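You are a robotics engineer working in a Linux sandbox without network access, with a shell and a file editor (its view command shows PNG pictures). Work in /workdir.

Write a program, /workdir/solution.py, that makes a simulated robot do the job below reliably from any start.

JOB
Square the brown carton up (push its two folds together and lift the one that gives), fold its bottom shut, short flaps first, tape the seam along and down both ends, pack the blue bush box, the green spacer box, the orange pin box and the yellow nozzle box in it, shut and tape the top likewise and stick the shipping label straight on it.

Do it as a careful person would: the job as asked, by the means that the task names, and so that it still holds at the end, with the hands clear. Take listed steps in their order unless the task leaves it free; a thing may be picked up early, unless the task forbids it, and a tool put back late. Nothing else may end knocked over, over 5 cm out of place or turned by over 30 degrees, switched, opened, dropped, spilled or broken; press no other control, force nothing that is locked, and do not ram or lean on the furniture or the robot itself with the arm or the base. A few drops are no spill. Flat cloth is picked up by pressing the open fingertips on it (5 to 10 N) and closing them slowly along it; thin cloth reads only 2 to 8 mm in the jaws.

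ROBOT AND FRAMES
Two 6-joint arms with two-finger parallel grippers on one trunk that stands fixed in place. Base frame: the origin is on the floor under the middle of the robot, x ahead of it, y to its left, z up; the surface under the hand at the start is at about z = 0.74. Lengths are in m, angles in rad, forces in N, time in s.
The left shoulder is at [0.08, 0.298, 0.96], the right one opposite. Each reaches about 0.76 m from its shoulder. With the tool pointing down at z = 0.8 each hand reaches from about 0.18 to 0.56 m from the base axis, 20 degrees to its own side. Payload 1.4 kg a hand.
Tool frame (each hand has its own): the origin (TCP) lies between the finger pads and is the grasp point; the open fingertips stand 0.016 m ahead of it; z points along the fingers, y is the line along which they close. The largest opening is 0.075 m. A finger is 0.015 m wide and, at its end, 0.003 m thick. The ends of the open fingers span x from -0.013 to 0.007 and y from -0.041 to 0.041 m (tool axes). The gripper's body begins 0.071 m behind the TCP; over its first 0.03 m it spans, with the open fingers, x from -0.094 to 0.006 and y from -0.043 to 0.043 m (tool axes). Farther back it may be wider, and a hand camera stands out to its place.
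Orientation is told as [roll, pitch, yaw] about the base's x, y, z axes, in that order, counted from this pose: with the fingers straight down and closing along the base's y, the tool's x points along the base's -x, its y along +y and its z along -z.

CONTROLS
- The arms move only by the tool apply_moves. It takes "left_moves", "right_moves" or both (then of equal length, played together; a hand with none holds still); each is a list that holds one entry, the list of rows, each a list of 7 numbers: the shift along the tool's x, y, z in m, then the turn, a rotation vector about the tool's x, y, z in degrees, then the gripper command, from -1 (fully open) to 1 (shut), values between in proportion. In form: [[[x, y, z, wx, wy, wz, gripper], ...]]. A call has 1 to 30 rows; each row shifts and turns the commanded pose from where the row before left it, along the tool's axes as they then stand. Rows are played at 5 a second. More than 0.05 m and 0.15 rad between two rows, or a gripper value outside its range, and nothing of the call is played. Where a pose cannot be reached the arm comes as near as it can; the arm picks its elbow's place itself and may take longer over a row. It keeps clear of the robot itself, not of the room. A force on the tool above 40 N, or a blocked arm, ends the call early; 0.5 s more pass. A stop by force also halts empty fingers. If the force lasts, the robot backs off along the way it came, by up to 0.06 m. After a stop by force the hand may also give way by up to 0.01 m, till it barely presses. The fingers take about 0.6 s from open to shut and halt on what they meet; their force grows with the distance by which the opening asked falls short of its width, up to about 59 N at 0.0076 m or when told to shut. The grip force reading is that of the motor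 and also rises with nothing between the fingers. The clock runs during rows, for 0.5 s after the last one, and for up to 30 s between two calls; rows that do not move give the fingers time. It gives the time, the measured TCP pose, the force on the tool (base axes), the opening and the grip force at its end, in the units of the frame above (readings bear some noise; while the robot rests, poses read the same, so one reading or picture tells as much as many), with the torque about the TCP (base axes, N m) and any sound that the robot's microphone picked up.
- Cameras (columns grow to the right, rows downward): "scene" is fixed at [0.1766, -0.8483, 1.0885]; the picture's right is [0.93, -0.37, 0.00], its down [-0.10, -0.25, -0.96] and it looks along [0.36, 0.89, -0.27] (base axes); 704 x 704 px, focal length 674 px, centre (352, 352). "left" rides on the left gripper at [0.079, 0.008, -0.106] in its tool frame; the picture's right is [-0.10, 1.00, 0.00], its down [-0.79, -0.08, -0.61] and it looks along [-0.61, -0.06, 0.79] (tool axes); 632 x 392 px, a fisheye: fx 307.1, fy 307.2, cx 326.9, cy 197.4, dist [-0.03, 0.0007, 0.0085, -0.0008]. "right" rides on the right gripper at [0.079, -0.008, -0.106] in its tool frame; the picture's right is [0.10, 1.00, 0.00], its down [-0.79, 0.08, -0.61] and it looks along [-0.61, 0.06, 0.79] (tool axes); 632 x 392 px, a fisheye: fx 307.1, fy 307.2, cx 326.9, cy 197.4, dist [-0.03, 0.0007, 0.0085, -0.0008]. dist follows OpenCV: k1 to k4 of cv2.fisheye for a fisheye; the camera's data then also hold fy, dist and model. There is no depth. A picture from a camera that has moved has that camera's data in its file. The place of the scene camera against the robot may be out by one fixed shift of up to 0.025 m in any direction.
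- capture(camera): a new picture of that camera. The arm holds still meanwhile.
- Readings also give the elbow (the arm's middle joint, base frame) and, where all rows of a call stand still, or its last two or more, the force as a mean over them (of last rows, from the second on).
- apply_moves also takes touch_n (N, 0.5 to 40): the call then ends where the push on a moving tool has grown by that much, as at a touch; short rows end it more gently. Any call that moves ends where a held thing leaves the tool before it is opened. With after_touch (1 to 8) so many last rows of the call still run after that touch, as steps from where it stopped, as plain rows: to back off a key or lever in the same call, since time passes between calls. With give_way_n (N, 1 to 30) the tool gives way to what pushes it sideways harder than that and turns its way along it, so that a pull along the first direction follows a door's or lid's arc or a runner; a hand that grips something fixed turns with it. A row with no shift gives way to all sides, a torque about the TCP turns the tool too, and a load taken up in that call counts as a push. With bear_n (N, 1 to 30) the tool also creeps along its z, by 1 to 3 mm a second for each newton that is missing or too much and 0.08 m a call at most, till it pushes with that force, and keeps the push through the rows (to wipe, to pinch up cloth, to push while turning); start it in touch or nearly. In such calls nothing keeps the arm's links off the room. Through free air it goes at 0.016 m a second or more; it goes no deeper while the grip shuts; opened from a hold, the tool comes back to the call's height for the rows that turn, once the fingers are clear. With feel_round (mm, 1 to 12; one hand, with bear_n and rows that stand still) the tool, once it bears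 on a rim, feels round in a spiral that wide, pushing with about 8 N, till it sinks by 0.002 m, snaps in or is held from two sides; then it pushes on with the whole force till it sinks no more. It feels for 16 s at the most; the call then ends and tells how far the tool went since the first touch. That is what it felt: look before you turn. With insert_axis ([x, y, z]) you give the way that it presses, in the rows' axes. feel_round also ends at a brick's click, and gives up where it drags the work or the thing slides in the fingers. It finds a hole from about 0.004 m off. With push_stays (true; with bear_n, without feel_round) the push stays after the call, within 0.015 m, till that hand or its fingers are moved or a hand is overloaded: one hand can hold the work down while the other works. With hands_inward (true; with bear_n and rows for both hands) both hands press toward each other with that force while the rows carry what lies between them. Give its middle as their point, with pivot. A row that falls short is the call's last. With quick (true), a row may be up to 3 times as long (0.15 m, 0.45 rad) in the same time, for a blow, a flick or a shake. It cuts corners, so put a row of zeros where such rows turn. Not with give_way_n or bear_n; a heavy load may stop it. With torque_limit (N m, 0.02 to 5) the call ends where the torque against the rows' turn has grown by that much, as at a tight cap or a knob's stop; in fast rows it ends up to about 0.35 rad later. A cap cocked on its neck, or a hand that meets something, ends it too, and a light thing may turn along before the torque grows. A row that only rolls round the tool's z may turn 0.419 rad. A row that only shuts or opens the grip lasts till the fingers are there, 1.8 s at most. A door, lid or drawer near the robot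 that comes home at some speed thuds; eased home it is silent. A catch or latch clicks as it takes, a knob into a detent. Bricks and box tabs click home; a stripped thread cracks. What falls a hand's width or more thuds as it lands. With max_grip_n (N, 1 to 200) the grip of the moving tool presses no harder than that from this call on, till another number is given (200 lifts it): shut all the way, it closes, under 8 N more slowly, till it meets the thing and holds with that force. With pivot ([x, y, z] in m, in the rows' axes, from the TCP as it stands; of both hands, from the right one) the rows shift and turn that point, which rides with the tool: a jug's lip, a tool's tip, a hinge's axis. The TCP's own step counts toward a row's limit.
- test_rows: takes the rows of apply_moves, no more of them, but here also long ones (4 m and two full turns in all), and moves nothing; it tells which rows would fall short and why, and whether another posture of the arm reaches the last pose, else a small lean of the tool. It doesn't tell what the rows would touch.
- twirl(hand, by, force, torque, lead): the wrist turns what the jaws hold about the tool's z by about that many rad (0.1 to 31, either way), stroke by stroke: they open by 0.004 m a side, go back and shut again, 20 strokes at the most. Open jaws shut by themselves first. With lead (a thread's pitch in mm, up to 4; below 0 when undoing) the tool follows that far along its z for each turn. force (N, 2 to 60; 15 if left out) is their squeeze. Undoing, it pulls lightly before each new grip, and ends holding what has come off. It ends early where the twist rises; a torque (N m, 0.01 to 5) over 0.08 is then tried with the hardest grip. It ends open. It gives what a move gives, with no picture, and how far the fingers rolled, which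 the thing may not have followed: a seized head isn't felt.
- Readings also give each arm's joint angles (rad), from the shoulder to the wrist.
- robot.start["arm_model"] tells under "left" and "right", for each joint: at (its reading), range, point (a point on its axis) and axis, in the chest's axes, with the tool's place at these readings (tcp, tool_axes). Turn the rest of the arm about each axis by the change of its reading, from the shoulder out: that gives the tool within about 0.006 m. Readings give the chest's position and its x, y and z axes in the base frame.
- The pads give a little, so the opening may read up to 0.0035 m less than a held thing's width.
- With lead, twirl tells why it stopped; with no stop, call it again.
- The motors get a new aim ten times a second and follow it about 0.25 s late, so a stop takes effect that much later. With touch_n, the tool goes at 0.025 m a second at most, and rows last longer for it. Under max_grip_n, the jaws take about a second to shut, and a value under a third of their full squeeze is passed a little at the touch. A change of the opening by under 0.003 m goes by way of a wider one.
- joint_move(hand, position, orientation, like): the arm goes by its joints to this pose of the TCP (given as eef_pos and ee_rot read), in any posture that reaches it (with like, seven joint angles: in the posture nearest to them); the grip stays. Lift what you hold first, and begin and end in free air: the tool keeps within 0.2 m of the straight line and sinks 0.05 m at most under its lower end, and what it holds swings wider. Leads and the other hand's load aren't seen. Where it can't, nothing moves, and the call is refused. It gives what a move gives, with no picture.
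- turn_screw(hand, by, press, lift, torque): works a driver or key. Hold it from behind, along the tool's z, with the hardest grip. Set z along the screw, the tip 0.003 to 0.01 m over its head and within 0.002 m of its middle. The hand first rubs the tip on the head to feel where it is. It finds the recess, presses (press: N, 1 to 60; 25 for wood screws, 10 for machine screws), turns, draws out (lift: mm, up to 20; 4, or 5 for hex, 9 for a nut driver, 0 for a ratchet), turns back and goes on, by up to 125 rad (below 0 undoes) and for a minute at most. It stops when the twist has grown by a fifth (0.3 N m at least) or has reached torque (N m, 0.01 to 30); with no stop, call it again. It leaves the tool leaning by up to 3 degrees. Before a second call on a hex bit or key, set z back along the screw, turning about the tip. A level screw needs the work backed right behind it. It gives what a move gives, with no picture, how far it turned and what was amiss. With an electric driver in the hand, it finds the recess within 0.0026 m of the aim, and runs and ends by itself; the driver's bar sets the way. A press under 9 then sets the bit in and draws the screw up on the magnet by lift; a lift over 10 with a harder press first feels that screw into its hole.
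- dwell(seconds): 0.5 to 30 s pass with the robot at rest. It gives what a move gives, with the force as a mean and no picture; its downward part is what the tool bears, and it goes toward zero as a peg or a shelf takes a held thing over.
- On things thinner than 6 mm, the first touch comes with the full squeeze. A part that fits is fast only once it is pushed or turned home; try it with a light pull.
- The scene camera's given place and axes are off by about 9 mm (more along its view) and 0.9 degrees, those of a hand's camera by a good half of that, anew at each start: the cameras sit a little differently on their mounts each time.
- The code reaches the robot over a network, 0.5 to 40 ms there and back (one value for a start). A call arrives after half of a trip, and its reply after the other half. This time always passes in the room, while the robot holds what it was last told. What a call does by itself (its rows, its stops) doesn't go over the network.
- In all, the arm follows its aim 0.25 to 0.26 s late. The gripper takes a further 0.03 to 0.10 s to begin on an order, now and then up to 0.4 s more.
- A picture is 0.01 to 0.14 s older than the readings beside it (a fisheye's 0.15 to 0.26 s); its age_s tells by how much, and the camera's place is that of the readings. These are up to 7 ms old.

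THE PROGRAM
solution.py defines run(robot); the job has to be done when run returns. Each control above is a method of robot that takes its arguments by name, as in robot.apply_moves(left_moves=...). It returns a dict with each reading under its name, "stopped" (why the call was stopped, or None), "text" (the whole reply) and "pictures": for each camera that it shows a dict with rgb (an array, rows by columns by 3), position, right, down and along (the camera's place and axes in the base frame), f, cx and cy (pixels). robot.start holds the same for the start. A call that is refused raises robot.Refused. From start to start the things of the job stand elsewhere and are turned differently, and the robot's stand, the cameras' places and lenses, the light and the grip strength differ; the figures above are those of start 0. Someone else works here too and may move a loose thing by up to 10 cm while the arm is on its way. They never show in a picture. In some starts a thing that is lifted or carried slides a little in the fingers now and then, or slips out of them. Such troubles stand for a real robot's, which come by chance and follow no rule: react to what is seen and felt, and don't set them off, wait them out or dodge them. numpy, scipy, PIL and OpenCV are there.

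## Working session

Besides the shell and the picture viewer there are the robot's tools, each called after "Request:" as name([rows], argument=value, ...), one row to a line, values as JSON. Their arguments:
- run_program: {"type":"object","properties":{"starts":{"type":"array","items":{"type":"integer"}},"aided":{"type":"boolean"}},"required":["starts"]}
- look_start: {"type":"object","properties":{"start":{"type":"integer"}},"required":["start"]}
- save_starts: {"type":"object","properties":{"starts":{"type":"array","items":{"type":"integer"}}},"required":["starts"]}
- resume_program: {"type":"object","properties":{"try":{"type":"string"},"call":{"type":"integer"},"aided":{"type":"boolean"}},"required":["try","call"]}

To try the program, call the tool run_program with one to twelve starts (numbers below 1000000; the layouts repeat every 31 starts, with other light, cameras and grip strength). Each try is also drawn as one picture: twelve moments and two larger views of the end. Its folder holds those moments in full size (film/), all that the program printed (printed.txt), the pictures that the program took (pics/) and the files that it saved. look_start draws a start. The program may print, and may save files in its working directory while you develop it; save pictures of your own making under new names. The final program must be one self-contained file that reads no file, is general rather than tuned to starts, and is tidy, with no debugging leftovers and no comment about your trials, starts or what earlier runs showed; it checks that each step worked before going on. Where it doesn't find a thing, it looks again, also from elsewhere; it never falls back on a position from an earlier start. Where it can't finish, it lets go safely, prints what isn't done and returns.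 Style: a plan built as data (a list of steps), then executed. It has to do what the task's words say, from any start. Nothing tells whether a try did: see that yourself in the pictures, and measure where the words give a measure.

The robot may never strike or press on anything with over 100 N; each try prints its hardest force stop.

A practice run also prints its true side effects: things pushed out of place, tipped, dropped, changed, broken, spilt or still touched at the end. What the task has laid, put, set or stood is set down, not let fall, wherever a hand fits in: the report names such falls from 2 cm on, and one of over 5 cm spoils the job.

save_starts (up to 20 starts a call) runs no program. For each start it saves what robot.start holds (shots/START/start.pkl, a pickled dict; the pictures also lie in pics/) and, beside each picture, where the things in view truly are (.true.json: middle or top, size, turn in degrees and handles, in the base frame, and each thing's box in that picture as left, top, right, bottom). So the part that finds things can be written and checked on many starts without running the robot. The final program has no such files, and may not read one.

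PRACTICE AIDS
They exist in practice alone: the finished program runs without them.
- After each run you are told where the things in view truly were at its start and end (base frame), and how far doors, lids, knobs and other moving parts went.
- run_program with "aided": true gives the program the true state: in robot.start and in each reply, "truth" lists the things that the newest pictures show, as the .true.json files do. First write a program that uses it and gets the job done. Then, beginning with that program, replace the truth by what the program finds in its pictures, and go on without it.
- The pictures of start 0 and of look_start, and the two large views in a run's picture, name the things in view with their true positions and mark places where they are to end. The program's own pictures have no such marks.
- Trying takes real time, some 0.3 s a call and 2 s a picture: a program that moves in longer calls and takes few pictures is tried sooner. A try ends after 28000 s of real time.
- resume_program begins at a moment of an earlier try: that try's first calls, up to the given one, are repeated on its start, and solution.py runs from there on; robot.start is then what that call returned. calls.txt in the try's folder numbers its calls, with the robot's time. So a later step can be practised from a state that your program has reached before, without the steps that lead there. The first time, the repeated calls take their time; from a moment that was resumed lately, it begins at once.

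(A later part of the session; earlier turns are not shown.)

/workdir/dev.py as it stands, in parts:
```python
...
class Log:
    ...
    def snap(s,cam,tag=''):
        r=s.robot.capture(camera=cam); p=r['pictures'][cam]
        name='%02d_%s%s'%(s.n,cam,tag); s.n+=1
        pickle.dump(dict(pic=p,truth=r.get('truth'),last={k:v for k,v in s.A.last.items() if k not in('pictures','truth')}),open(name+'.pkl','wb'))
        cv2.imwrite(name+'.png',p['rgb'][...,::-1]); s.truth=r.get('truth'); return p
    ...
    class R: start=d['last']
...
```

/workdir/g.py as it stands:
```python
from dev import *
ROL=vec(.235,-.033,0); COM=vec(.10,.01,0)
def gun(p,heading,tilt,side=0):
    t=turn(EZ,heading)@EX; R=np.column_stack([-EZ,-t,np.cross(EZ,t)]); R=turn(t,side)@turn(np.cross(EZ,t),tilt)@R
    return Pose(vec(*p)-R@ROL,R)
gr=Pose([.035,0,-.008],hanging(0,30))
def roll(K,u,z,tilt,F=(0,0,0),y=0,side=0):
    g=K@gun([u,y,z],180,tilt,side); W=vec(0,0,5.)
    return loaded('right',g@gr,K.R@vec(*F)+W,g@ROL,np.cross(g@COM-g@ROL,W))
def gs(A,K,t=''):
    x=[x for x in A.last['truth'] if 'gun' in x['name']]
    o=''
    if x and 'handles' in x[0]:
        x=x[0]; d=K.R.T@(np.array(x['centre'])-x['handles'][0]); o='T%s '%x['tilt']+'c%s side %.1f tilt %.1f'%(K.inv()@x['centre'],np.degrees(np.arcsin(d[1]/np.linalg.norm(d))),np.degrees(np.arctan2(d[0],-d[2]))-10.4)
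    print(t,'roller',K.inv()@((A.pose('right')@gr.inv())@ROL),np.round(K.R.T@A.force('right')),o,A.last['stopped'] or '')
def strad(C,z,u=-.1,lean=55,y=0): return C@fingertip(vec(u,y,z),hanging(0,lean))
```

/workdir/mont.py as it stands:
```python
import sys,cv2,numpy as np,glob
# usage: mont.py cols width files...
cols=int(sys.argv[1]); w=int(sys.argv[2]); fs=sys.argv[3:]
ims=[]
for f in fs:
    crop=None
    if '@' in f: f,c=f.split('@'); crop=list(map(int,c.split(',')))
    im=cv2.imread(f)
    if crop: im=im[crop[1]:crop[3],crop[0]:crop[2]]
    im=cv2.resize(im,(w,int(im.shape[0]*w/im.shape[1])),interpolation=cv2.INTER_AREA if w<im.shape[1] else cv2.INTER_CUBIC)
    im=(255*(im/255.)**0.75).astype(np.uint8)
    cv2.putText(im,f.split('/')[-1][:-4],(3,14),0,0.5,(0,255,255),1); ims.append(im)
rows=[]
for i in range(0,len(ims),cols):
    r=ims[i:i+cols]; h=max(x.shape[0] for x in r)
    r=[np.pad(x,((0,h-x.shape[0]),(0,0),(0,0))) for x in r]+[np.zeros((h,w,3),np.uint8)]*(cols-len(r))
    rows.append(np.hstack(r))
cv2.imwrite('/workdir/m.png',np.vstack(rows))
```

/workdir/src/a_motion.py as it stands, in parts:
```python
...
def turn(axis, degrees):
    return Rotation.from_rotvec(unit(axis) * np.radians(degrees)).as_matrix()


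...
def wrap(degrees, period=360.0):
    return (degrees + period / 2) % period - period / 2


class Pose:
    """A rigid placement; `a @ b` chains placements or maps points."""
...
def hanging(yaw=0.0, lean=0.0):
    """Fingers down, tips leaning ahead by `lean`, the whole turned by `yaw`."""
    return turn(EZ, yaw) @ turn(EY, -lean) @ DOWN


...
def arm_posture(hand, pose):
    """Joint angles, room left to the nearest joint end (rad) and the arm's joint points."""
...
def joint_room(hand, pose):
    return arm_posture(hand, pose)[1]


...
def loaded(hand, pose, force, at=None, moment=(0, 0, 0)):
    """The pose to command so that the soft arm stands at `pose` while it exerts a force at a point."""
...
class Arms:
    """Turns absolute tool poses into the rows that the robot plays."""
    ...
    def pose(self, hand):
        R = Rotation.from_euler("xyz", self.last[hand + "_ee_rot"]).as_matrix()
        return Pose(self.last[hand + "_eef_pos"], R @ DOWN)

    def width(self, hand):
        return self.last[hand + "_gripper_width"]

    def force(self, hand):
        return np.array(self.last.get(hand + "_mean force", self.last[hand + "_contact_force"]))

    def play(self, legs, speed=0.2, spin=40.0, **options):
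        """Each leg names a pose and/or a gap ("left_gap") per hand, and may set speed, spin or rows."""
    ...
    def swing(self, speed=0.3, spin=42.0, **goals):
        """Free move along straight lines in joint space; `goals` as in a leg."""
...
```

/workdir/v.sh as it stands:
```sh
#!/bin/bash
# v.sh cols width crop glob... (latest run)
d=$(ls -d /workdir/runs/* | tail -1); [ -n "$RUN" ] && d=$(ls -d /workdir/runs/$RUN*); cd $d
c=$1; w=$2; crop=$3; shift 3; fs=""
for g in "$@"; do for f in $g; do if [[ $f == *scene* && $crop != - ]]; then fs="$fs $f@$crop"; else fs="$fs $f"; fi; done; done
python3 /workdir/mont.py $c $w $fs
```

Request:
resume_program(try="034_start0", call=99, aided=true)

```text
start 0: the program ran to its end; ended at 188 s after 25 calls; force stops 0; side effects: pk carton back bottom is still touched; pk carton front bottom is still touched; pk gun is still touched; picture: runs/039_start0/film.png
truly, at the start (base frame, m): brown carton middle [0.45, -0.045, 0.742], turned -90.0 degrees; blue bush box middle [0.367, 0.144, 0.759], turned -154.0 degrees; brown carton inside top [0.405, -0.045, 0.828], turned -90.0 degrees; green spacer box middle [0.307, 0.296, 0.757], turned -155.0 degrees; orange pin box middle [0.516, 0.154, 0.755], turned 67.0 degrees; yellow nozzle box middle [0.435, 0.281, 0.758], turned -174.0 degrees; shipping label middle [0.62, 0.205, 0.815], turned -90.0 degrees; brown carton front bottom flap middle [0.356, -0.045, 0.742], turned to 0.0 degrees (shut 90.0, open 0.0); brown carton left bottom flap middle [0.36, -0.01, 0.749], turned to 0.0 degrees (shut 90.0, open 0.0); brown carton back bottom flap middle [0.356, -0.215, 0.752], turned to 0.0 degrees (shut 90.0, open 0.0); brown carton left wall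 middle [0.45, -0.01, 0.749], turned to 2.0 degrees (shut 90.0, open 0.0); brown carton right bottom flap middle [0.36, -0.25, 0.745], turned to -0.0 degrees (shut 90.0, open 0.0); brown carton back wall middle [0.45, -0.215, 0.752], turned to 178.0 degrees (shut 90.0, open 0.0); notes bin middle [0.52, 0.415, 0.802], turned -90.0 degrees; brown carton right wall middle [0.45, -0.25, 0.745], turned to 2.0 degrees (shut 90.0, open 0.0); brown carton left top flap middle [0.54, -0.01, 0.749], turned to 0.0 degrees (shut 90.0, open 0.0)
truly, at the end (base frame, m): brown carton middle [0.416, -0.048, 0.876], turned 172.0 degrees; blue bush box middle [0.367, 0.144, 0.759], turned -154.0 degrees; brown carton inside top [0.403, -0.134, 0.921], turned 172.0 degrees; green spacer box middle [0.307, 0.296, 0.757], turned -155.0 degrees; orange pin box middle [0.521, 0.14, 0.755], turned 76.0 degrees; yellow nozzle box middle [0.435, 0.281, 0.758], turned -174.0 degrees; shipping label middle [0.62, 0.205, 0.815], turned -90.0 degrees; brown carton right bottom flap middle [0.327, -0.121, 0.917], turned to 98.2 degrees (shut 90.0, open 0.0); brown carton right wall middle [0.285, -0.117, 0.876], turned to 91.4 degrees (shut 90.0, open 0.0); red tape gun middle [0.341, -0.117, 1.162], turned -9.0 degrees; brown carton front bottom flap middle [0.409, -0.091, 0.927], turned to 90.3 degrees (shut 90.0, open 0.0); brown carton back bottom flap middle [0.401, -0.178, 0.927], turned to 90.3 degrees (shut 90.0, open 0.0); brown carton back wall middle [0.395, -0.22, 0.876], turned to 88.6 degrees (shut 90.0, open 0.0); brown carton right top flap middle [0.285, -0.116, 0.786], turned to 0.0 degrees (shut 90.0, open 0.0); brown carton front top flap middle [0.415, -0.051, 0.783],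 turned to 3.3 degrees (shut 90.0, open 0.0); brown carton back top flap middle [0.395, -0.221, 0.783], turned to -1.3 degrees (shut 90.0, open 0.0)
truly, parts that move: brown carton front bottom flap turns from 90 (shut) to 0 (open) degrees: 0 at the start, 0 to 90.3 on the way, 90.3 at the end; brown carton left bottom flap turns from 90 (shut) to 0 (open) degrees: 0 at the start, 0 to 0 on the way, 0 at the end; brown carton back bottom flap turns from 90 (shut) to 0 (open) degrees: 0 at the start, 0 to 90.3 on the way, 90.3 at the end; brown carton left wall turns from 90 (shut) to 0 (open) degrees: 2 at the start, 2 to 2 on the way, 2 at the end; brown carton right bottom flap turns from 90 (shut) to 0 (open) degrees: -0 at the start, -0 to 98.2 on the way, 98.2 at the end; brown carton back wall turns from 90 (shut) to 0 (open) degrees: 178 at the start, 88.5 to 178 on the way, 88.6 at the end; brown carton right wall turns from 90 (shut) to 0 (open) degrees: 2 at the start, 2 to 91.5 on the way, 91.4 at the end; brown carton left top flap turns from 90 (shut) to 0 (open) degrees: 0 at the start, 0 to 0 on the way, 0 at the end
   NOTE heard: rip
(0.11, 4, 0) roller [0.105 0.01  0.021] [2. 1. 5.] T89 c[0.12  0.017 0.167] side -1.4 tilt 14.9 
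(0.085, 4, 0) roller [0.081 0.013 0.021] [ 3. -1.  5.] T89 c[0.095 0.018 0.167] side -0.8 tilt 14.9 
(0.085, 0, 0) roller [0.077 0.011 0.021] [2. 1. 3.] T93 c[0.093 0.009 0.167] side 2.2 tilt 14.5 
(0.06, 0, 0) roller [0.053 0.011 0.021] [ 3. -1.  4.] T93 c[0.068 0.009 0.167] side 2.8 tilt 14.4 
(0.06, 4, 0) roller [0.052 0.012 0.021] [-1. -1.  3.] T89 c[0.068 0.019 0.167] side -0.2 tilt 14.8 
(0.035, 4, 0) roller [0.026 0.013 0.021] [ 3. -0.  4.] T89 c[0.043 0.019 0.167] side -0.9 tilt 14.3 
(0.035, 0, 0) roller [0.025 0.011 0.021] [-3.  1.  2.] T92 c[0.041 0.011 0.167] side 2.7 tilt 13.6 
   NOTE heard: snap
(0.01, 0, 0) roller [0.001 0.011 0.021] [ 2. -0.  5.] T93 c[0.018 0.009 0.167] side 2.1 tilt 13.7 
(-0.02, 0, 0.01) roller [-0.026  0.022  0.021] [ 3. -1.  5.] T93 c[-0.011  0.02   0.167] side 2.2 tilt 15.0 
(-0.05, 0, 0.01) roller [-0.057  0.022  0.021] [ 3. -1.  4.] T93 c[-0.042  0.02   0.167] side 2.8 tilt 14.4 
 roller [-0.051  0.001  0.054] [-3.  2. -7.] T90 c[-0.039  0.007  0.199] side -0.3 tilt 14.2 
 roller [-0.051  0.003  0.094] [ 0.  0. -5.] T90 c[-0.064  0.007  0.239] side -0.3 tilt 23.8
```

```bash
cd /workdir && ./v.sh 4 450 220,220,440,350 '*_scene.png'
```

```text
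(no output)
```

View /workdir/m.png

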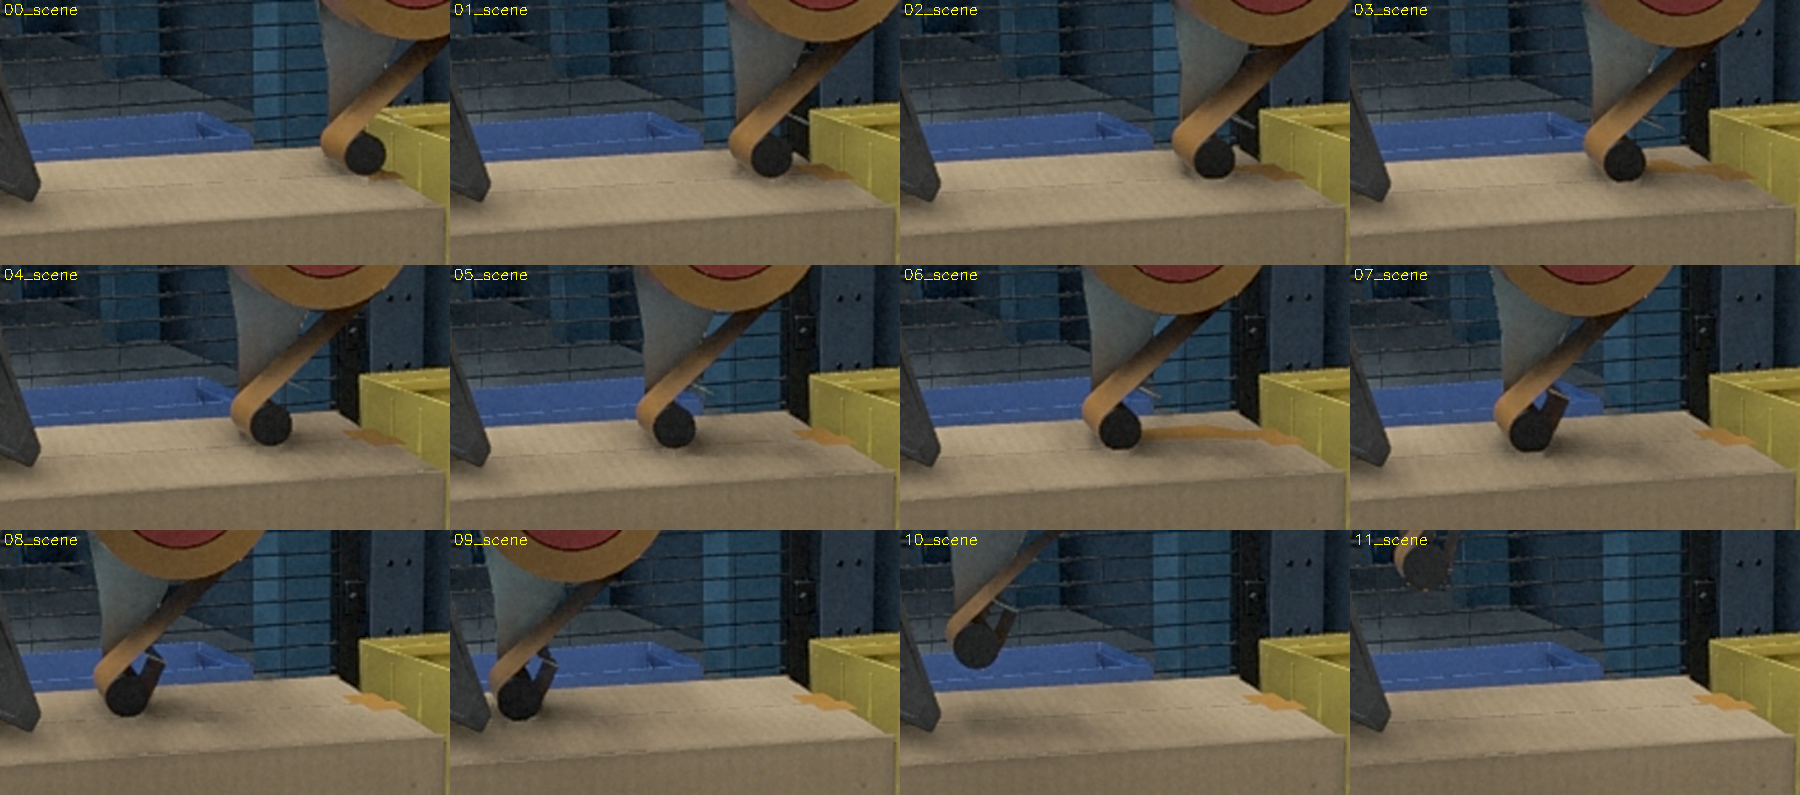

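```bash
cd /workdir && cat >> g.py <<'E'
def true_gun(A):
    x=[x for x in A.last['truth'] if 'gun' in x['name']][0]; G=A.pose('right')@gr.inv()
    def mk(v): return Pose(G.p+v[:3],Rotation.from_rotvec(v[3:]).as_matrix()@G.R)
    def f(v):
        g=mk(v); r=[(g@vec(.0934,.017,0)-x['centre'])/.0003,[(np.degrees(np.arccos(g.R[2,2]))-x['tilt'])/.3,wrap(g.yaw-x['yaw'])/.3*min(1,3*np.hypot(*g.R[:2,0]))],v[:3]/.01,v[3:]/.03]
        if 'handles' in x: r.append((g.p-x['handles'][0])/.0003)
        return np.concatenate(r)
    return mk(least_squares(f,np.zeros(6)).x)
def gs(A,K,t=''):
    g=K.inv()@true_gun(A); m=K.inv()@A.pose('right')@gr.inv()
    f=lambda g:'%s side %.1f head %.1f tilt %.0f'%(np.round(1000*(g@ROL)),np.degrees(np.arcsin(g.R[2,2])),np.degrees(np.arcsin(g.R[0,2])),np.degrees(np.arctan2(g.R[0,0],-g.R[2,0])))
    print(t,'read',f(m),'| true',f(g),np.round(K.R.T@A.force('right')),A.last['stopped'] or '')
E
cat > solution.py <<'E'
import sys; sys.path.insert(0,'/workdir')
from g import *
def rl(K,u,z,tilt,F=(0,0,0),hd=180,side=0,y=0):
    g=K@gun([u,y,z],hd,tilt,side); W=vec(0,0,5.)
    return loaded('right',g@gr,K.R@vec(*F)+W,g@ROL,np.cross(g@COM-g@ROL,W))
def run(robot):
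    A=Arms(robot); L=Log(robot,A); A.gap['right']=0
    K=Pose([.403,-.134,.923],turn(EZ,-8)); A.aim['right']=roll(K,.18,.03,15)
    A.go('right',rl(K,.17,.05,15),rl(K,.11,.05,15),rl(K,.11,.022,15,side=2,y=-.008),speed=.08)
    for u,s,y,hd in ((.11,2,0,180),(.09,2,0,180),(.07,7,0,180),(.05,11,0,180),(.03,4,0,180),(.01,-4,0,180),(-.01,2,0,188),(-.03,2,-.008,180),(-.05,2,-.014,180),(-.07,2,0,180)):
        A.go('right',rl(K,u,.02,12,(-2,0,-4),side=s,y=y-.014,hd=hd),speed=.04); gs(A,K); L.snap('scene')
    A.go('right',rl(K,-.07,.06,12),speed=.04); gs(A,K); L.snap('scene')
    A.go('right',rl(K,-.07,.10,12),speed=.04); gs(A,K); L.snap('scene')
E
```

```text
(no output)
```

Request:
resume_program(try="034_start0", call=99, aided=true)

```text
start 0: the program ran to its end; ended at 188 s after 25 calls; force stops 0; side effects: pk carton back bottom is still touched; pk carton front bottom is still touched; pk gun is still touched; picture: runs/040_start0/film.png
truly, at the start (base frame, m): brown carton middle [0.45, -0.045, 0.742], turned -90.0 degrees; blue bush box middle [0.367, 0.144, 0.759], turned -154.0 degrees; brown carton inside top [0.405, -0.045, 0.828], turned -90.0 degrees; green spacer box middle [0.307, 0.296, 0.757], turned -155.0 degrees; orange pin box middle [0.516, 0.154, 0.755], turned 67.0 degrees; yellow nozzle box middle [0.435, 0.281, 0.758], turned -174.0 degrees; shipping label middle [0.62, 0.205, 0.815], turned -90.0 degrees; brown carton front bottom flap middle [0.356, -0.045, 0.742], turned to 0.0 degrees (shut 90.0, open 0.0); brown carton left bottom flap middle [0.36, -0.01, 0.749], turned to 0.0 degrees (shut 90.0, open 0.0); brown carton back bottom flap middle [0.356, -0.215, 0.752], turned to 0.0 degrees (shut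 90.0, open 0.0); brown carton left wall middle [0.45, -0.01, 0.749], turned to 2.0 degrees (shut 90.0, open 0.0); brown carton right bottom flap middle [0.36, -0.25, 0.745], turned to -0.0 degrees (shut 90.0, open 0.0); brown carton back wall middle [0.45, -0.215, 0.752], turned to 178.0 degrees (shut 90.0, open 0.0); notes bin middle [0.52, 0.415, 0.802], turned -90.0 degrees; brown carton right wall middle [0.45, -0.25, 0.745], turned to 2.0 degrees (shut 90.0, open 0.0); brown carton left top flap middle [0.54, -0.01, 0.749], turned to 0.0 degrees (shut 90.0, open 0.0)
truly, at the end (base frame, m): brown carton middle [0.415, -0.05, 0.876], turned 172.0 degrees; blue bush box middle [0.367, 0.144, 0.759], turned -154.0 degrees; brown carton inside top [0.403, -0.135, 0.921], turned 172.0 degrees; green spacer box middle [0.307, 0.296, 0.757], turned -155.0 degrees; orange pin box middle [0.521, 0.14, 0.755], turned 76.0 degrees; yellow nozzle box middle [0.435, 0.281, 0.758], turned -174.0 degrees; shipping label middle [0.62, 0.205, 0.815], turned -90.0 degrees; brown carton right bottom flap middle [0.327, -0.123, 0.917], turned to 98.2 degrees (shut 90.0, open 0.0); brown carton right wall middle [0.284, -0.118, 0.876], turned to 91.4 degrees (shut 90.0, open 0.0); red tape gun middle [0.353, -0.119, 1.161], turned -9.0 degrees; brown carton front bottom flap middle [0.409, -0.092, 0.927], turned to 90.3 degrees (shut 90.0, open 0.0); brown carton back bottom flap middle [0.401, -0.179, 0.927], turned to 90.3 degrees (shut 90.0, open 0.0); brown carton back wall middle [0.395, -0.222, 0.876], turned to 88.6 degrees (shut 90.0, open 0.0); brown carton right top flap middle [0.284, -0.118, 0.786], turned to 0.0 degrees (shut 90.0, open 0.0); brown carton front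 top flap middle [0.415, -0.051, 0.783], turned to 2.2 degrees (shut 90.0, open 0.0); brown carton back top flap middle [0.395, -0.222, 0.783], turned to -0.2 degrees (shut 90.0, open 0.0)
truly, parts that move: brown carton front bottom flap turns from 90 (shut) to 0 (open) degrees: 0 at the start, 0 to 90.3 on the way, 90.3 at the end; brown carton left bottom flap turns from 90 (shut) to 0 (open) degrees: 0 at the start, 0 to 0 on the way, 0 at the end; brown carton back bottom flap turns from 90 (shut) to 0 (open) degrees: 0 at the start, 0 to 90.3 on the way, 90.3 at the end; brown carton left wall turns from 90 (shut) to 0 (open) degrees: 2 at the start, 2 to 2 on the way, 2 at the end; brown carton right bottom flap turns from 90 (shut) to 0 (open) degrees: -0 at the start, -0 to 98.2 on the way, 98.2 at the end; brown carton back wall turns from 90 (shut) to 0 (open) degrees: 178 at the start, 88.5 to 178 on the way, 88.6 at the end; brown carton right wall turns from 90 (shut) to 0 (open) degrees: 2 at the start, 2 to 91.5 on the way, 91.4 at the end; brown carton left top flap turns from 90 (shut) to 0 (open) degrees: 0 at the start, 0 to 0 on the way, 0 at the end
   NOTE heard: rip
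 read [100.  -2.  21.] side 0.5 head 0.5 tilt 10 | true [103.   2.  17.] side -0.7 head -0.5 tilt 11 [-4.  2.  2.] 
   NOTE heard: rip
 read [84. -1. 21.] side 0.2 head 0.7 tilt 11 | true [87.  2. 17.] side -0.9 head 0.8 tilt 12 [ 5. -2.  7.] 
   NOTE heard: rip
 read [60.  2. 22.] side 4.6 head 0.8 tilt 10 | true [63.  5. 18.] side 3.3 head 0.9 tilt 11 [ 4. -0.  6.] 
   NOTE heard: rip
 read [46.  5. 23.] side 8.2 head 1.0 tilt 11 | true [49.  8. 19.] side 7.1 head 1.3 tilt 12 [ 3. -1.  7.] 
   NOTE heard: rip
 read [20. -0. 22.] side 2.1 head 0.7 tilt 10 | true [23.  5. 17.] side 0.9 head 0.6 tilt 11 [ 3. -0.  5.] 
   NOTE heard: rip
 read [-2. -3. 22.] side -5.4 head 0.2 tilt 9 | true [-1.  5. 19.] side -7.0 head -1.1 tilt 11 [-0.  2.  2.] 
   NOTE heard: rip
 read [-23.  -2.  22.] side -0.0 head 8.0 tilt 9 | true [-20.   3.  17.] side -1.0 head 7.3 tilt 11 [-1.  1.  2.] 
   NOTE heard: rip
 read [-44.  -8.  21.] side 0.2 head 0.5 tilt 9 | true [-42.  -4.  17.] side -0.8 head 0.3 tilt 10 [ 2. -1.  6.] 
   NOTE heard: rip
 read [-62. -14.  21.] side 0.5 head 0.7 tilt 10 | true [-59.  -8.  17.] side -0.9 head -0.7 tilt 11 [ 4. -0.  4.] 
 read [-69.  -4.  21.] side 1.3 head 0.7 tilt 12 | true [-66.   1.  17.] side 0.1 head 0.6 tilt 13 [4. 0. 3.] 
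 read [-74.   1.  54.] side 1.3 head -0.2 tilt 11 | true [-73.   6.  49.] side 0.1 head -1.3 tilt 11 [-0. -1. -5.] 
 read [-71.   4.  95.] side 1.1 head -0.1 tilt 11 | true [-72.   7.  89.] side 0.2 head -0.0 tilt 12 [-2. -0. -7.]
```

```bash
cd /workdir && ./v.sh 4 450 220,220,440,350 '*_scene.png'
```

```text
(no output)
```

View /workdir/m.png

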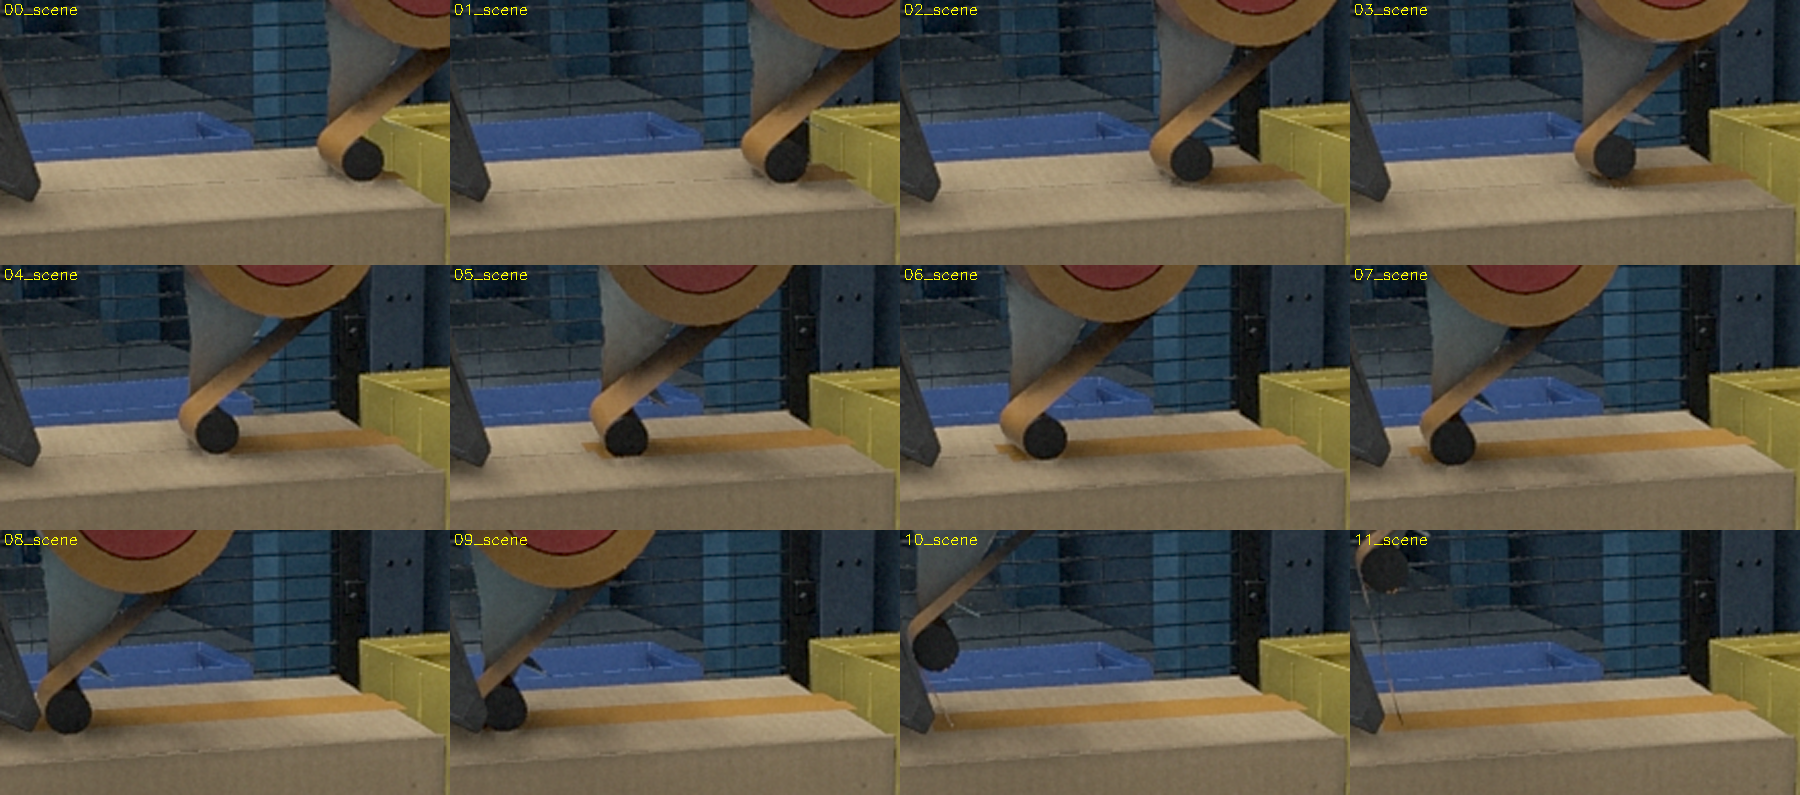

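```bash
cd /workdir && cat > t4.py <<'E'
from g import *
import itertools
path=[(.155,-.05,(0,)),(.14,.035,(5,15,25)),(.0,.02,(10,25,40)),(-.15,.03,(30,45,60)),(-.15,-.01,(58,)),(-.15,-.05,(58,))]
for top in (.923,.845):
  res=[]
  for lean in (15,30,45):
    gr=Pose([.04,0,-.008],hanging(0,lean))
    for x,y,yaw in itertools.product((.41,.44,.47),(-.2,-.15,-.1,-.05),(-20,-10,0,10)):
        K=Pose([x,y,top],turn(EZ,yaw)); r=[]
        for u,z,ts in path:
            r.append(max(joint_room('right',K@gun([u,0,z],h,t,s)@gr) for t in ts for h in (172,180,188) for s in (-4,4)))
            if r[-1]<-.05: break
        res.append((round(min(r),2),lean,x,y,yaw,np.round(r,2)))
  res.sort(key=lambda r:-r[0])
  for r in res[:10]: print(top,*r)
E
python3 t4.py; cat runs/022_start0/solution.py runs/027_start0/solution.py; cat runs/009_start0/solution.py runs/011_start0/solution.py
```

```text
0.923 0.1 15 0.41 -0.15 0 [0.1  0.29 0.3  0.29 0.21 0.13]
0.923 0.02 15 0.44 -0.2 -10 [0.02 0.3  0.31 0.37 0.17 0.17]
0.923 -0.03 15 0.44 -0.2 -20 [ 0.07  0.3   0.35  0.14  0.1  -0.03]
0.923 -0.03 15 0.47 -0.2 -20 [-0.02  0.3   0.35  0.19  0.13 -0.03]
0.923 -0.04 30 0.41 -0.1 0 [ 0.02  0.33  0.53  0.42  0.06 -0.04]
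0.923 -0.04 30 0.44 -0.15 -10 [ 0.03  0.28  0.46  0.28  0.09 -0.04]
0.923 -0.04 30 0.47 -0.2 -20 [-0.04  0.38  0.37  0.1   0.09  0.08]
0.923 -0.05 15 0.41 -0.15 -20 [ 0.2   0.27  0.11 -0.03 -0.05]
0.923 -0.05 15 0.41 -0.05 -10 [-0.05  0.1   0.01  0.01 -0.02 -0.02]
0.923 -0.05 15 0.44 -0.15 -20 [-0.04  0.25  0.12  0.03  0.01 -0.05]
0.845 0.13 15 0.41 -0.2 -10 [0.14 0.3  0.3  0.33 0.13 0.14]
0.845 0.11 15 0.41 -0.2 0 [0.14 0.31 0.29 0.15 0.11 0.28]
0.845 0.1 15 0.41 -0.15 0 [0.1  0.29 0.3  0.29 0.18 0.24]
0.845 0.1 45 0.41 -0.2 -10 [0.28 0.46 0.62 0.39 0.1  0.1 ]
0.845 0.07 15 0.44 -0.15 0 [0.07 0.29 0.3  0.29 0.21 0.26]
0.845 0.06 15 0.41 -0.1 10 [0.06 0.28 0.33 0.31 0.23 0.28]
0.845 0.06 30 0.41 -0.15 0 [0.21 0.51 0.53 0.44 0.06 0.09]
0.845 0.04 30 0.44 -0.2 -10 [0.19 0.45 0.52 0.53 0.11 0.04]
0.845 0.02 15 0.44 -0.2 -10 [0.02 0.3  0.31 0.34 0.19 0.21]
0.845 0.0 15 0.47 -0.2 -10 [0.   0.31 0.32 0.32 0.12 0.09]
import sys; sys.path.insert(0,'/workdir')
from t3 import *
def both(c,half,rot,yaw,F=0):
    o={}
    for h in HANDS:
        P=clamp(h,vec(*c),half,70-rot,60,1,yaw)
        o[h]=loaded(h,P,turn(EZ,yaw)@EY*-SIDE[h]*F) if F else P
    return o
def run(robot):
    A=Arms(robot); L=Log(robot,A)
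    c=(.445,-.093,.835)
    A.go('right',A.aim['right'].moved([-.03,-.25,.05]))
    A.swing(**both((.445,-.093,.92),.17,0,-5),left_gap=.05,right_gap=.05)
    A.play([both(c,.16,0,-3),both(c,.12,0,-3)],speed=.08); L.show(); L.carton()
    A.play([both(c,.12,0,-3,8)],speed=.05); L.show(); L.carton(); L.snap('scene')
    A.play([both((.42,-.1,.90),.12,15,-12,8),both((.42,-.1,.93),.12,30,-15,8),both((.42,-.1,.93),.12,45,-15,8)],speed=.1); L.show(); L.carton(); L.snap('scene')
    A.play([both((.42,-.1,z),.12,r,-15,8) for r,z in ((60,.93),(75,.92),(90,.90))],speed=.1); L.show(); L.carton(); L.snap('scene')
    A.play([both((.42,-.1,.876),.12,90,-15,8)],speed=.05); L.show(); L.carton()
    A.play([both((.42,-.1,.876),.12,90,-15),both((.42,-.1,.876),.15,90,-15)],speed=.08); L.carton(); L.snap('scene')
    watch(A,'right wall',[1,3])
import sys; sys.path.insert(0,'/workdir')
from dev import *
C=Pose([.415,-.087,.923],turn(EZ,73)); D=Pose([.41,-.14,.923],turn(EZ,-8))
g=Pose([-.07,-.087,.07],hanging(0,35))
def fl(D,h,b):
    s=SIDE[h]; c,n=np.cos(np.radians(b)),np.sin(np.radians(b)); r=np.interp(b,[0,90],[.065,.045])
    return D@fingertip(vec(0,s*(.085-r*n+.007*c),.0035+r*c+.004*n),turn(EX,-s*np.interp(b,[0,90],[45,35]))@hanging(0,25))
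def run(robot):
    A=Arms(robot); L=Log(robot,A)
    A.play([dict(left=A.aim['left'].moved([-.03,.08,.05]),right=A.aim['right'].moved([0,-.03,.06]))])
    A.swing(right=(C@g).moved([0,0,.06]),right_gap=.05); A.go('right',C@g,speed=.1); A.go('right',gap=0); L.carton()
    A.go('right',*[C.toward(D,t)@g for t in np.linspace(0,1,10)],speed=.1,spin=30); L.carton(); L.show()
    A.go('right',gap=.04); A.go('right',A.aim['right'].moved([0,0,.06])); L.carton(); L.snap('scene')
    E=true_carton(A); print(E.p,E.yaw)
    two=lambda b:{h:fl(E,h,b) for h in HANDS}
    A.swing(**{h:p.moved([0,SIDE[h]*.01,.05]) for h,p in two(-20).items()},right_gap=0); A.play([two(-20)])
    for b in (0,10,20,30,45,60,75,90,105):
        A.play([two(b)],speed=.05); L.carton('%d F%s%s'%(b,A.force('left').round(),A.force('right').round()))
    L.snap('scene')
    A.play([two(60),two(20)]); L.carton('  rest')
    L.snap('scene')
import sys; sys.path.insert(0,'/workdir')
from dev import *
def tip(p,R,y=0): return Pose(p-R@vec(0,y,.016),R)
def run(robot):
    A=Arms(robot); L=Log(robot,A)
    RL=lambda t:turn(EX,-t)@hanging(0,2); RR=lambda t:turn(EX,t)@hanging(0,2)
    X=.425; g=.016
    ang=lambda:[x['now'] for x in A.last['truth'] if x['name'].endswith('right wall')][0]
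    A.swing(left=tip([X,.087,.82],RL(25)),right=tip([X,-.345,.82],RR(25),g/2+.003),left_gap=0,right_gap=g)
    A.play([dict(left=tip([X,.087,.739],RL(25)),right=tip([X,-.345,.750],RR(25),g/2+.003))],speed=.08); L.show()
    l=tip([X,.068,.739],RL(25)); r=tip([X,-.33,.750],RR(25),g/2+.003)
    A.play([dict(left=l,right=r)],speed=.03); L.show(); L.carton(); L.snap('right');L.snap('left')
    for i in range(1,9):
        s=A.play([dict(left=l.turned(EX,-3*i,l@WRIST).moved([0,-.003*i,-.000*i]),right=r.turned(EX,3*i,r@WRIST).moved([0,.003*i,.002*i]))],speed=.03); L.show(str(ang()))
        if ang()>10 or s: break
    L.snap('scene');L.carton()
    if ang()<4: return
    def at(a,r=.158): 
        return dict(left=tip([X,.068,.741],RL(25)),right=tip([X,-.167-r*np.cos(np.radians(a)),.738+r*np.sin(np.radians(a))],RR(min(35,20+a)),g/2+.003))
    A.play([at(a) for a in (max(ang(),30),max(ang(),45))],speed=.08); L.show(); L.carton(); L.snap('scene')
    A.play([at(a) for a in (60,75,90)],speed=.08); L.show(); L.carton(); L.snap('scene')
    A.play([at(a) for a in (75,60,45)],speed=.08); L.carton(); L.snap('scene')
import sys; sys.path.insert(0,'/workdir')
from dev import *
def run(robot):
    A=Arms(robot); L=Log(robot,A)
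    A.play([dict(right=A.aim['right'].moved([0,0.012,.014]),left=A.aim['left'].moved([0,.02,.05])),dict(left=A.aim['left'].moved([0,.15,.2]))],speed=.1); L.show(); L.carton()
    P=A.aim['right']
    def at(a): return P.moved([0,-.175*np.cos(np.radians(a)),.175*(np.sin(np.radians(a))-1)])
    for a in (100,110,120,130):
        A.go('right',at(a),speed=.08); L.show(str(ang(A,'right wall')),['right'])
    L.snap('scene')
    A.go('right',A.aim['right'].moved([0,0,.1]),speed=.24)
    watch(A,'right wall',[.5,.5,.5,.5,1,1,2,2,4,8]); L.carton(); L.snap('scene')
```

```bash
cd /workdir && cat > solution.py <<'E'
import sys; sys.path.insert(0,'/workdir')
from g import *
def pinch(p,pitch,yaw=0,s=1): return Pose(p,hanging(yaw,90-pitch)@turn(EZ,90*s))
def lab(A,t=''): print(t,[(x['centre'],x['size'],x['yaw'],x['tilt'],x['foot_top_z']) for x in A.last['truth'] if 'shipping' in x['name']],A.force('left'),A.width('left'),A.pose('left').p)
def run(robot):
    A=Arms(robot); L=Log(robot,A)
    A.swing(left=pinch([.50,.205,.90],30),left_gap=.03,right=Pose([.33,-.35,.95],hanging(0,0)))
    L.snap('left')
    A.go('left',pinch([.52,.205,.818],15)); L.snap('left')
    A.go('left',pinch([.563,.205,.817],15),speed=.05); lab(A); L.snap('left')
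    A.play([dict(left_gap=0,rows=4)]); lab(A); L.snap('left')
    A.go('left',pinch([.54,.205,.825],15),speed=.05); lab(A); L.snap('left')
    A.go('left',pinch([.50,.205,.86],15),speed=.05); lab(A); L.snap('left')
    A.go('left',pinch([.42,.205,.90],15),speed=.08); lab(A); L.snap('left');L.snap('scene')
    A.go('left',pinch([.40,-.1,.90],30,-40),speed=.15); lab(A); L.snap('left');L.snap('scene')
    A.go('left',pinch([.40,-.1,.84],30,-40),speed=.05); lab(A); L.snap('scene')
    A.go('left',pinch([.37,-.075,.78],30,-40),speed=.05); lab(A); L.snap('scene')
if __name__=='__main__':
    for s in (1,-1): P=pinch([.5,.205,.9],30,0,s); print(P.R,arm_posture('left',P)[:2])
E
python3 solution.py
```

```text
[[-0.     0.5    0.866]
 [ 1.     0.     0.   ]
 [-0.     0.866 -0.5  ]] (array([ 0.439,  0.3  ,  2.36 , -0.521,  1.948, -1.34 ]), np.float64(0.6940378862821261))
[[-0.    -0.5    0.866]
 [-1.     0.     0.   ]
 [-0.    -0.866 -0.5  ]] (array([ 0.171,  0.225,  2.481, -0.605,  1.718,  1.657]), np.float64(0.4022614150359347))
```

Request:
run_program(starts=[0], aided=true)

```text
start 0: the program ran to its end; ended at 20 s after 22 calls; force stops 0; side effects: pk label feed is still touched; pk label is still touched; picture: runs/041_start0/film.png
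truly, at the start (base frame, m): brown carton middle [0.45, -0.045, 0.742], turned -90.0 degrees; blue bush box middle [0.367, 0.144, 0.759], turned -154.0 degrees; brown carton inside top [0.405, -0.045, 0.828], turned -90.0 degrees; green spacer box middle [0.307, 0.296, 0.757], turned -155.0 degrees; orange pin box middle [0.516, 0.154, 0.755], turned 67.0 degrees; yellow nozzle box middle [0.435, 0.281, 0.758], turned -174.0 degrees; shipping label middle [0.62, 0.205, 0.815], turned -90.0 degrees; brown carton front bottom flap middle [0.356, -0.045, 0.742], turned to 0.0 degrees (shut 90.0, open 0.0); brown carton left bottom flap middle [0.36, -0.01, 0.749], turned to 0.0 degrees (shut 90.0, open 0.0); brown carton back bottom flap middle [0.356, -0.215, 0.752], turned to 0.0 degrees (shut 90.0, open 0.0); brown carton left wall middle [0.45, -0.01, 0.749], turned to 2.0 degrees (shut 90.0, open 0.0); brown carton right bottom flap middle [0.36, -0.25, 0.745], turned to -0.0 degrees (shut 90.0, open 0.0); brown carton back wall middle [0.45, -0.215, 0.752], turned to 178.0 degrees (shut 90.0, open 0.0); notes bin middle [0.52, 0.415, 0.802], turned -90.0 degrees; brown carton right wall middle [0.45, -0.25, 0.745], turned to 2.0 degrees (shut 90.0, open 0.0); brown carton left top flap middle [0.54, -0.01, 0.749], turned to 0.0 degrees (shut 90.0, open 0.0)
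truly, at the end (base frame, m): blue bush box middle [0.328, 0.135, 0.759], turned -175.0 degrees; brown carton inside top [0.411, -0.067, 0.828], turned -92.0 degrees; green spacer box middle [0.307, 0.296, 0.757], turned -155.0 degrees; orange pin box middle [0.391, 0.139, 0.755], turned 95.0 degrees; yellow nozzle box middle [0.399, 0.287, 0.758], turned 153.0 degrees; shipping label middle [0.431, -0.074, 0.791], turned -51.0 degrees; brown carton front bottom flap middle [0.362, -0.065, 0.742], turned to 0.1 degrees (shut 90.0, open 0.0); brown carton left bottom flap middle [0.367, -0.03, 0.748], turned to 0.2 degrees (shut 90.0, open 0.0); brown carton left wall middle [0.457, -0.033, 0.748], turned to 2.0 degrees (shut 90.0, open 0.0); label feeder middle [0.426, 0.036, 0.796], turned -39.0 degrees; brown carton left top flap middle [0.546, -0.036, 0.748], turned to 0.0 degrees (shut 90.0, open 0.0); brown carton front top flap middle [0.549, -0.071, 0.742], turned to 0.1 degrees (shut 90.0, open 0.0); brown carton back bottom flap middle [0.356, -0.235, 0.752], turned to 0.0 degrees (shut 90.0, open 0.0); brown carton back wall middle [0.45, -0.238, 0.752], turned to 178.0 degrees (shut 90.0, open 0.0); brown carton right bottom flap middle [0.359, -0.27, 0.745], turned to -0.0 degrees (shut 90.0, open 0.0); brown carton right wall middle [0.449, -0.273, 0.745], turned to 2.0 degrees (shut 90.0, open 0.0)
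truly, parts that move: brown carton front bottom flap turns from 90 (shut) to 0 (open) degrees: 0 at the start, 0 to 0.1 on the way, 0.1 at the end; brown carton left bottom flap turns from 90 (shut) to 0 (open) degrees: 0 at the start, 0 to 0.2 on the way, 0.2 at the end; brown carton back bottom flap turns from 90 (shut) to 0 (open) degrees: 0 at the start, 0 to 0 on the way, 0 at the end; brown carton left wall turns from 90 (shut) to 0 (open) degrees: 2 at the start, 2 to 2 on the way, 2 at the end; brown carton right bottom flap turns from 90 (shut) to 0 (open) degrees: -0 at the start, -0 to -0 on the way, -0 at the end; brown carton back wall turns from 90 (shut) to 0 (open) degrees: 178 at the start, 178 to 178 on the way, 178 at the end; brown carton right wall turns from 90 (shut) to 0 (open) degrees: 2 at the start, 2 to 2 on the way, 2 at the end; brown carton left top flap turns from 90 (shut) to 0 (open) degrees: 0 at the start, 0 to 0 on the way, 0 at the end
 [([0.62, 0.205, 0.815], [0.076, 0.114, 0.0], -90.0, 0, [0.814, 0.816])] [-2.1  0.4  1.4] 0.0306 [0.564 0.205 0.818]
 [([0.62, 0.205, 0.818], [0.076, 0.114, 0.0], -90.0, 0, [0.815, 0.821])] [-2.78 -0.11  2.03] 0.0044 [0.567 0.204 0.829]
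 [([0.599, 0.205, 0.819], [0.076, 0.114, 0.0], -91.0, 0, [0.815, 0.822])] [11.7  0.7 -6.1] 0.0046 [0.545 0.202 0.831]
 [([0.547, 0.205, 0.823], [0.076, 0.114, 0.0], -91.0, 2, [0.816, 0.83])] [  9.4  -0.2 -14.3] 0.0053 [0.496 0.203 0.839]
 [([0.462, 0.203, 0.841], [0.076, 0.114, 0.0], -91.0, 19, [0.82, 0.862])] [  7.1  -0.2 -15.3] 0.003 [0.411 0.201 0.868]
 [([0.448, -0.071, 0.863], [0.076, 0.114, 0.0], -51.0, 38, [0.829, 0.898])] [-1.   3.8  0.7] 0.0003 [ 0.401 -0.1    0.901]
 [([0.45, -0.072, 0.807], [0.076, 0.114, 0.0], -52.0, 35, [0.775, 0.838])] [-0.8  0.5  2.1] 0.0003 [ 0.401 -0.1    0.841]
 [([0.431, -0.074, 0.791], [0.076, 0.114, 0.0], -51.0, 45, [0.752, 0.829])] [ 1.5 -0.3  3.3] 0.0003 [ 0.374 -0.078  0.787]
```

```bash
cd /workdir && ./v.sh 3 600 120,240,460,450 '[01]*.png'
```

```text
(no output)
```

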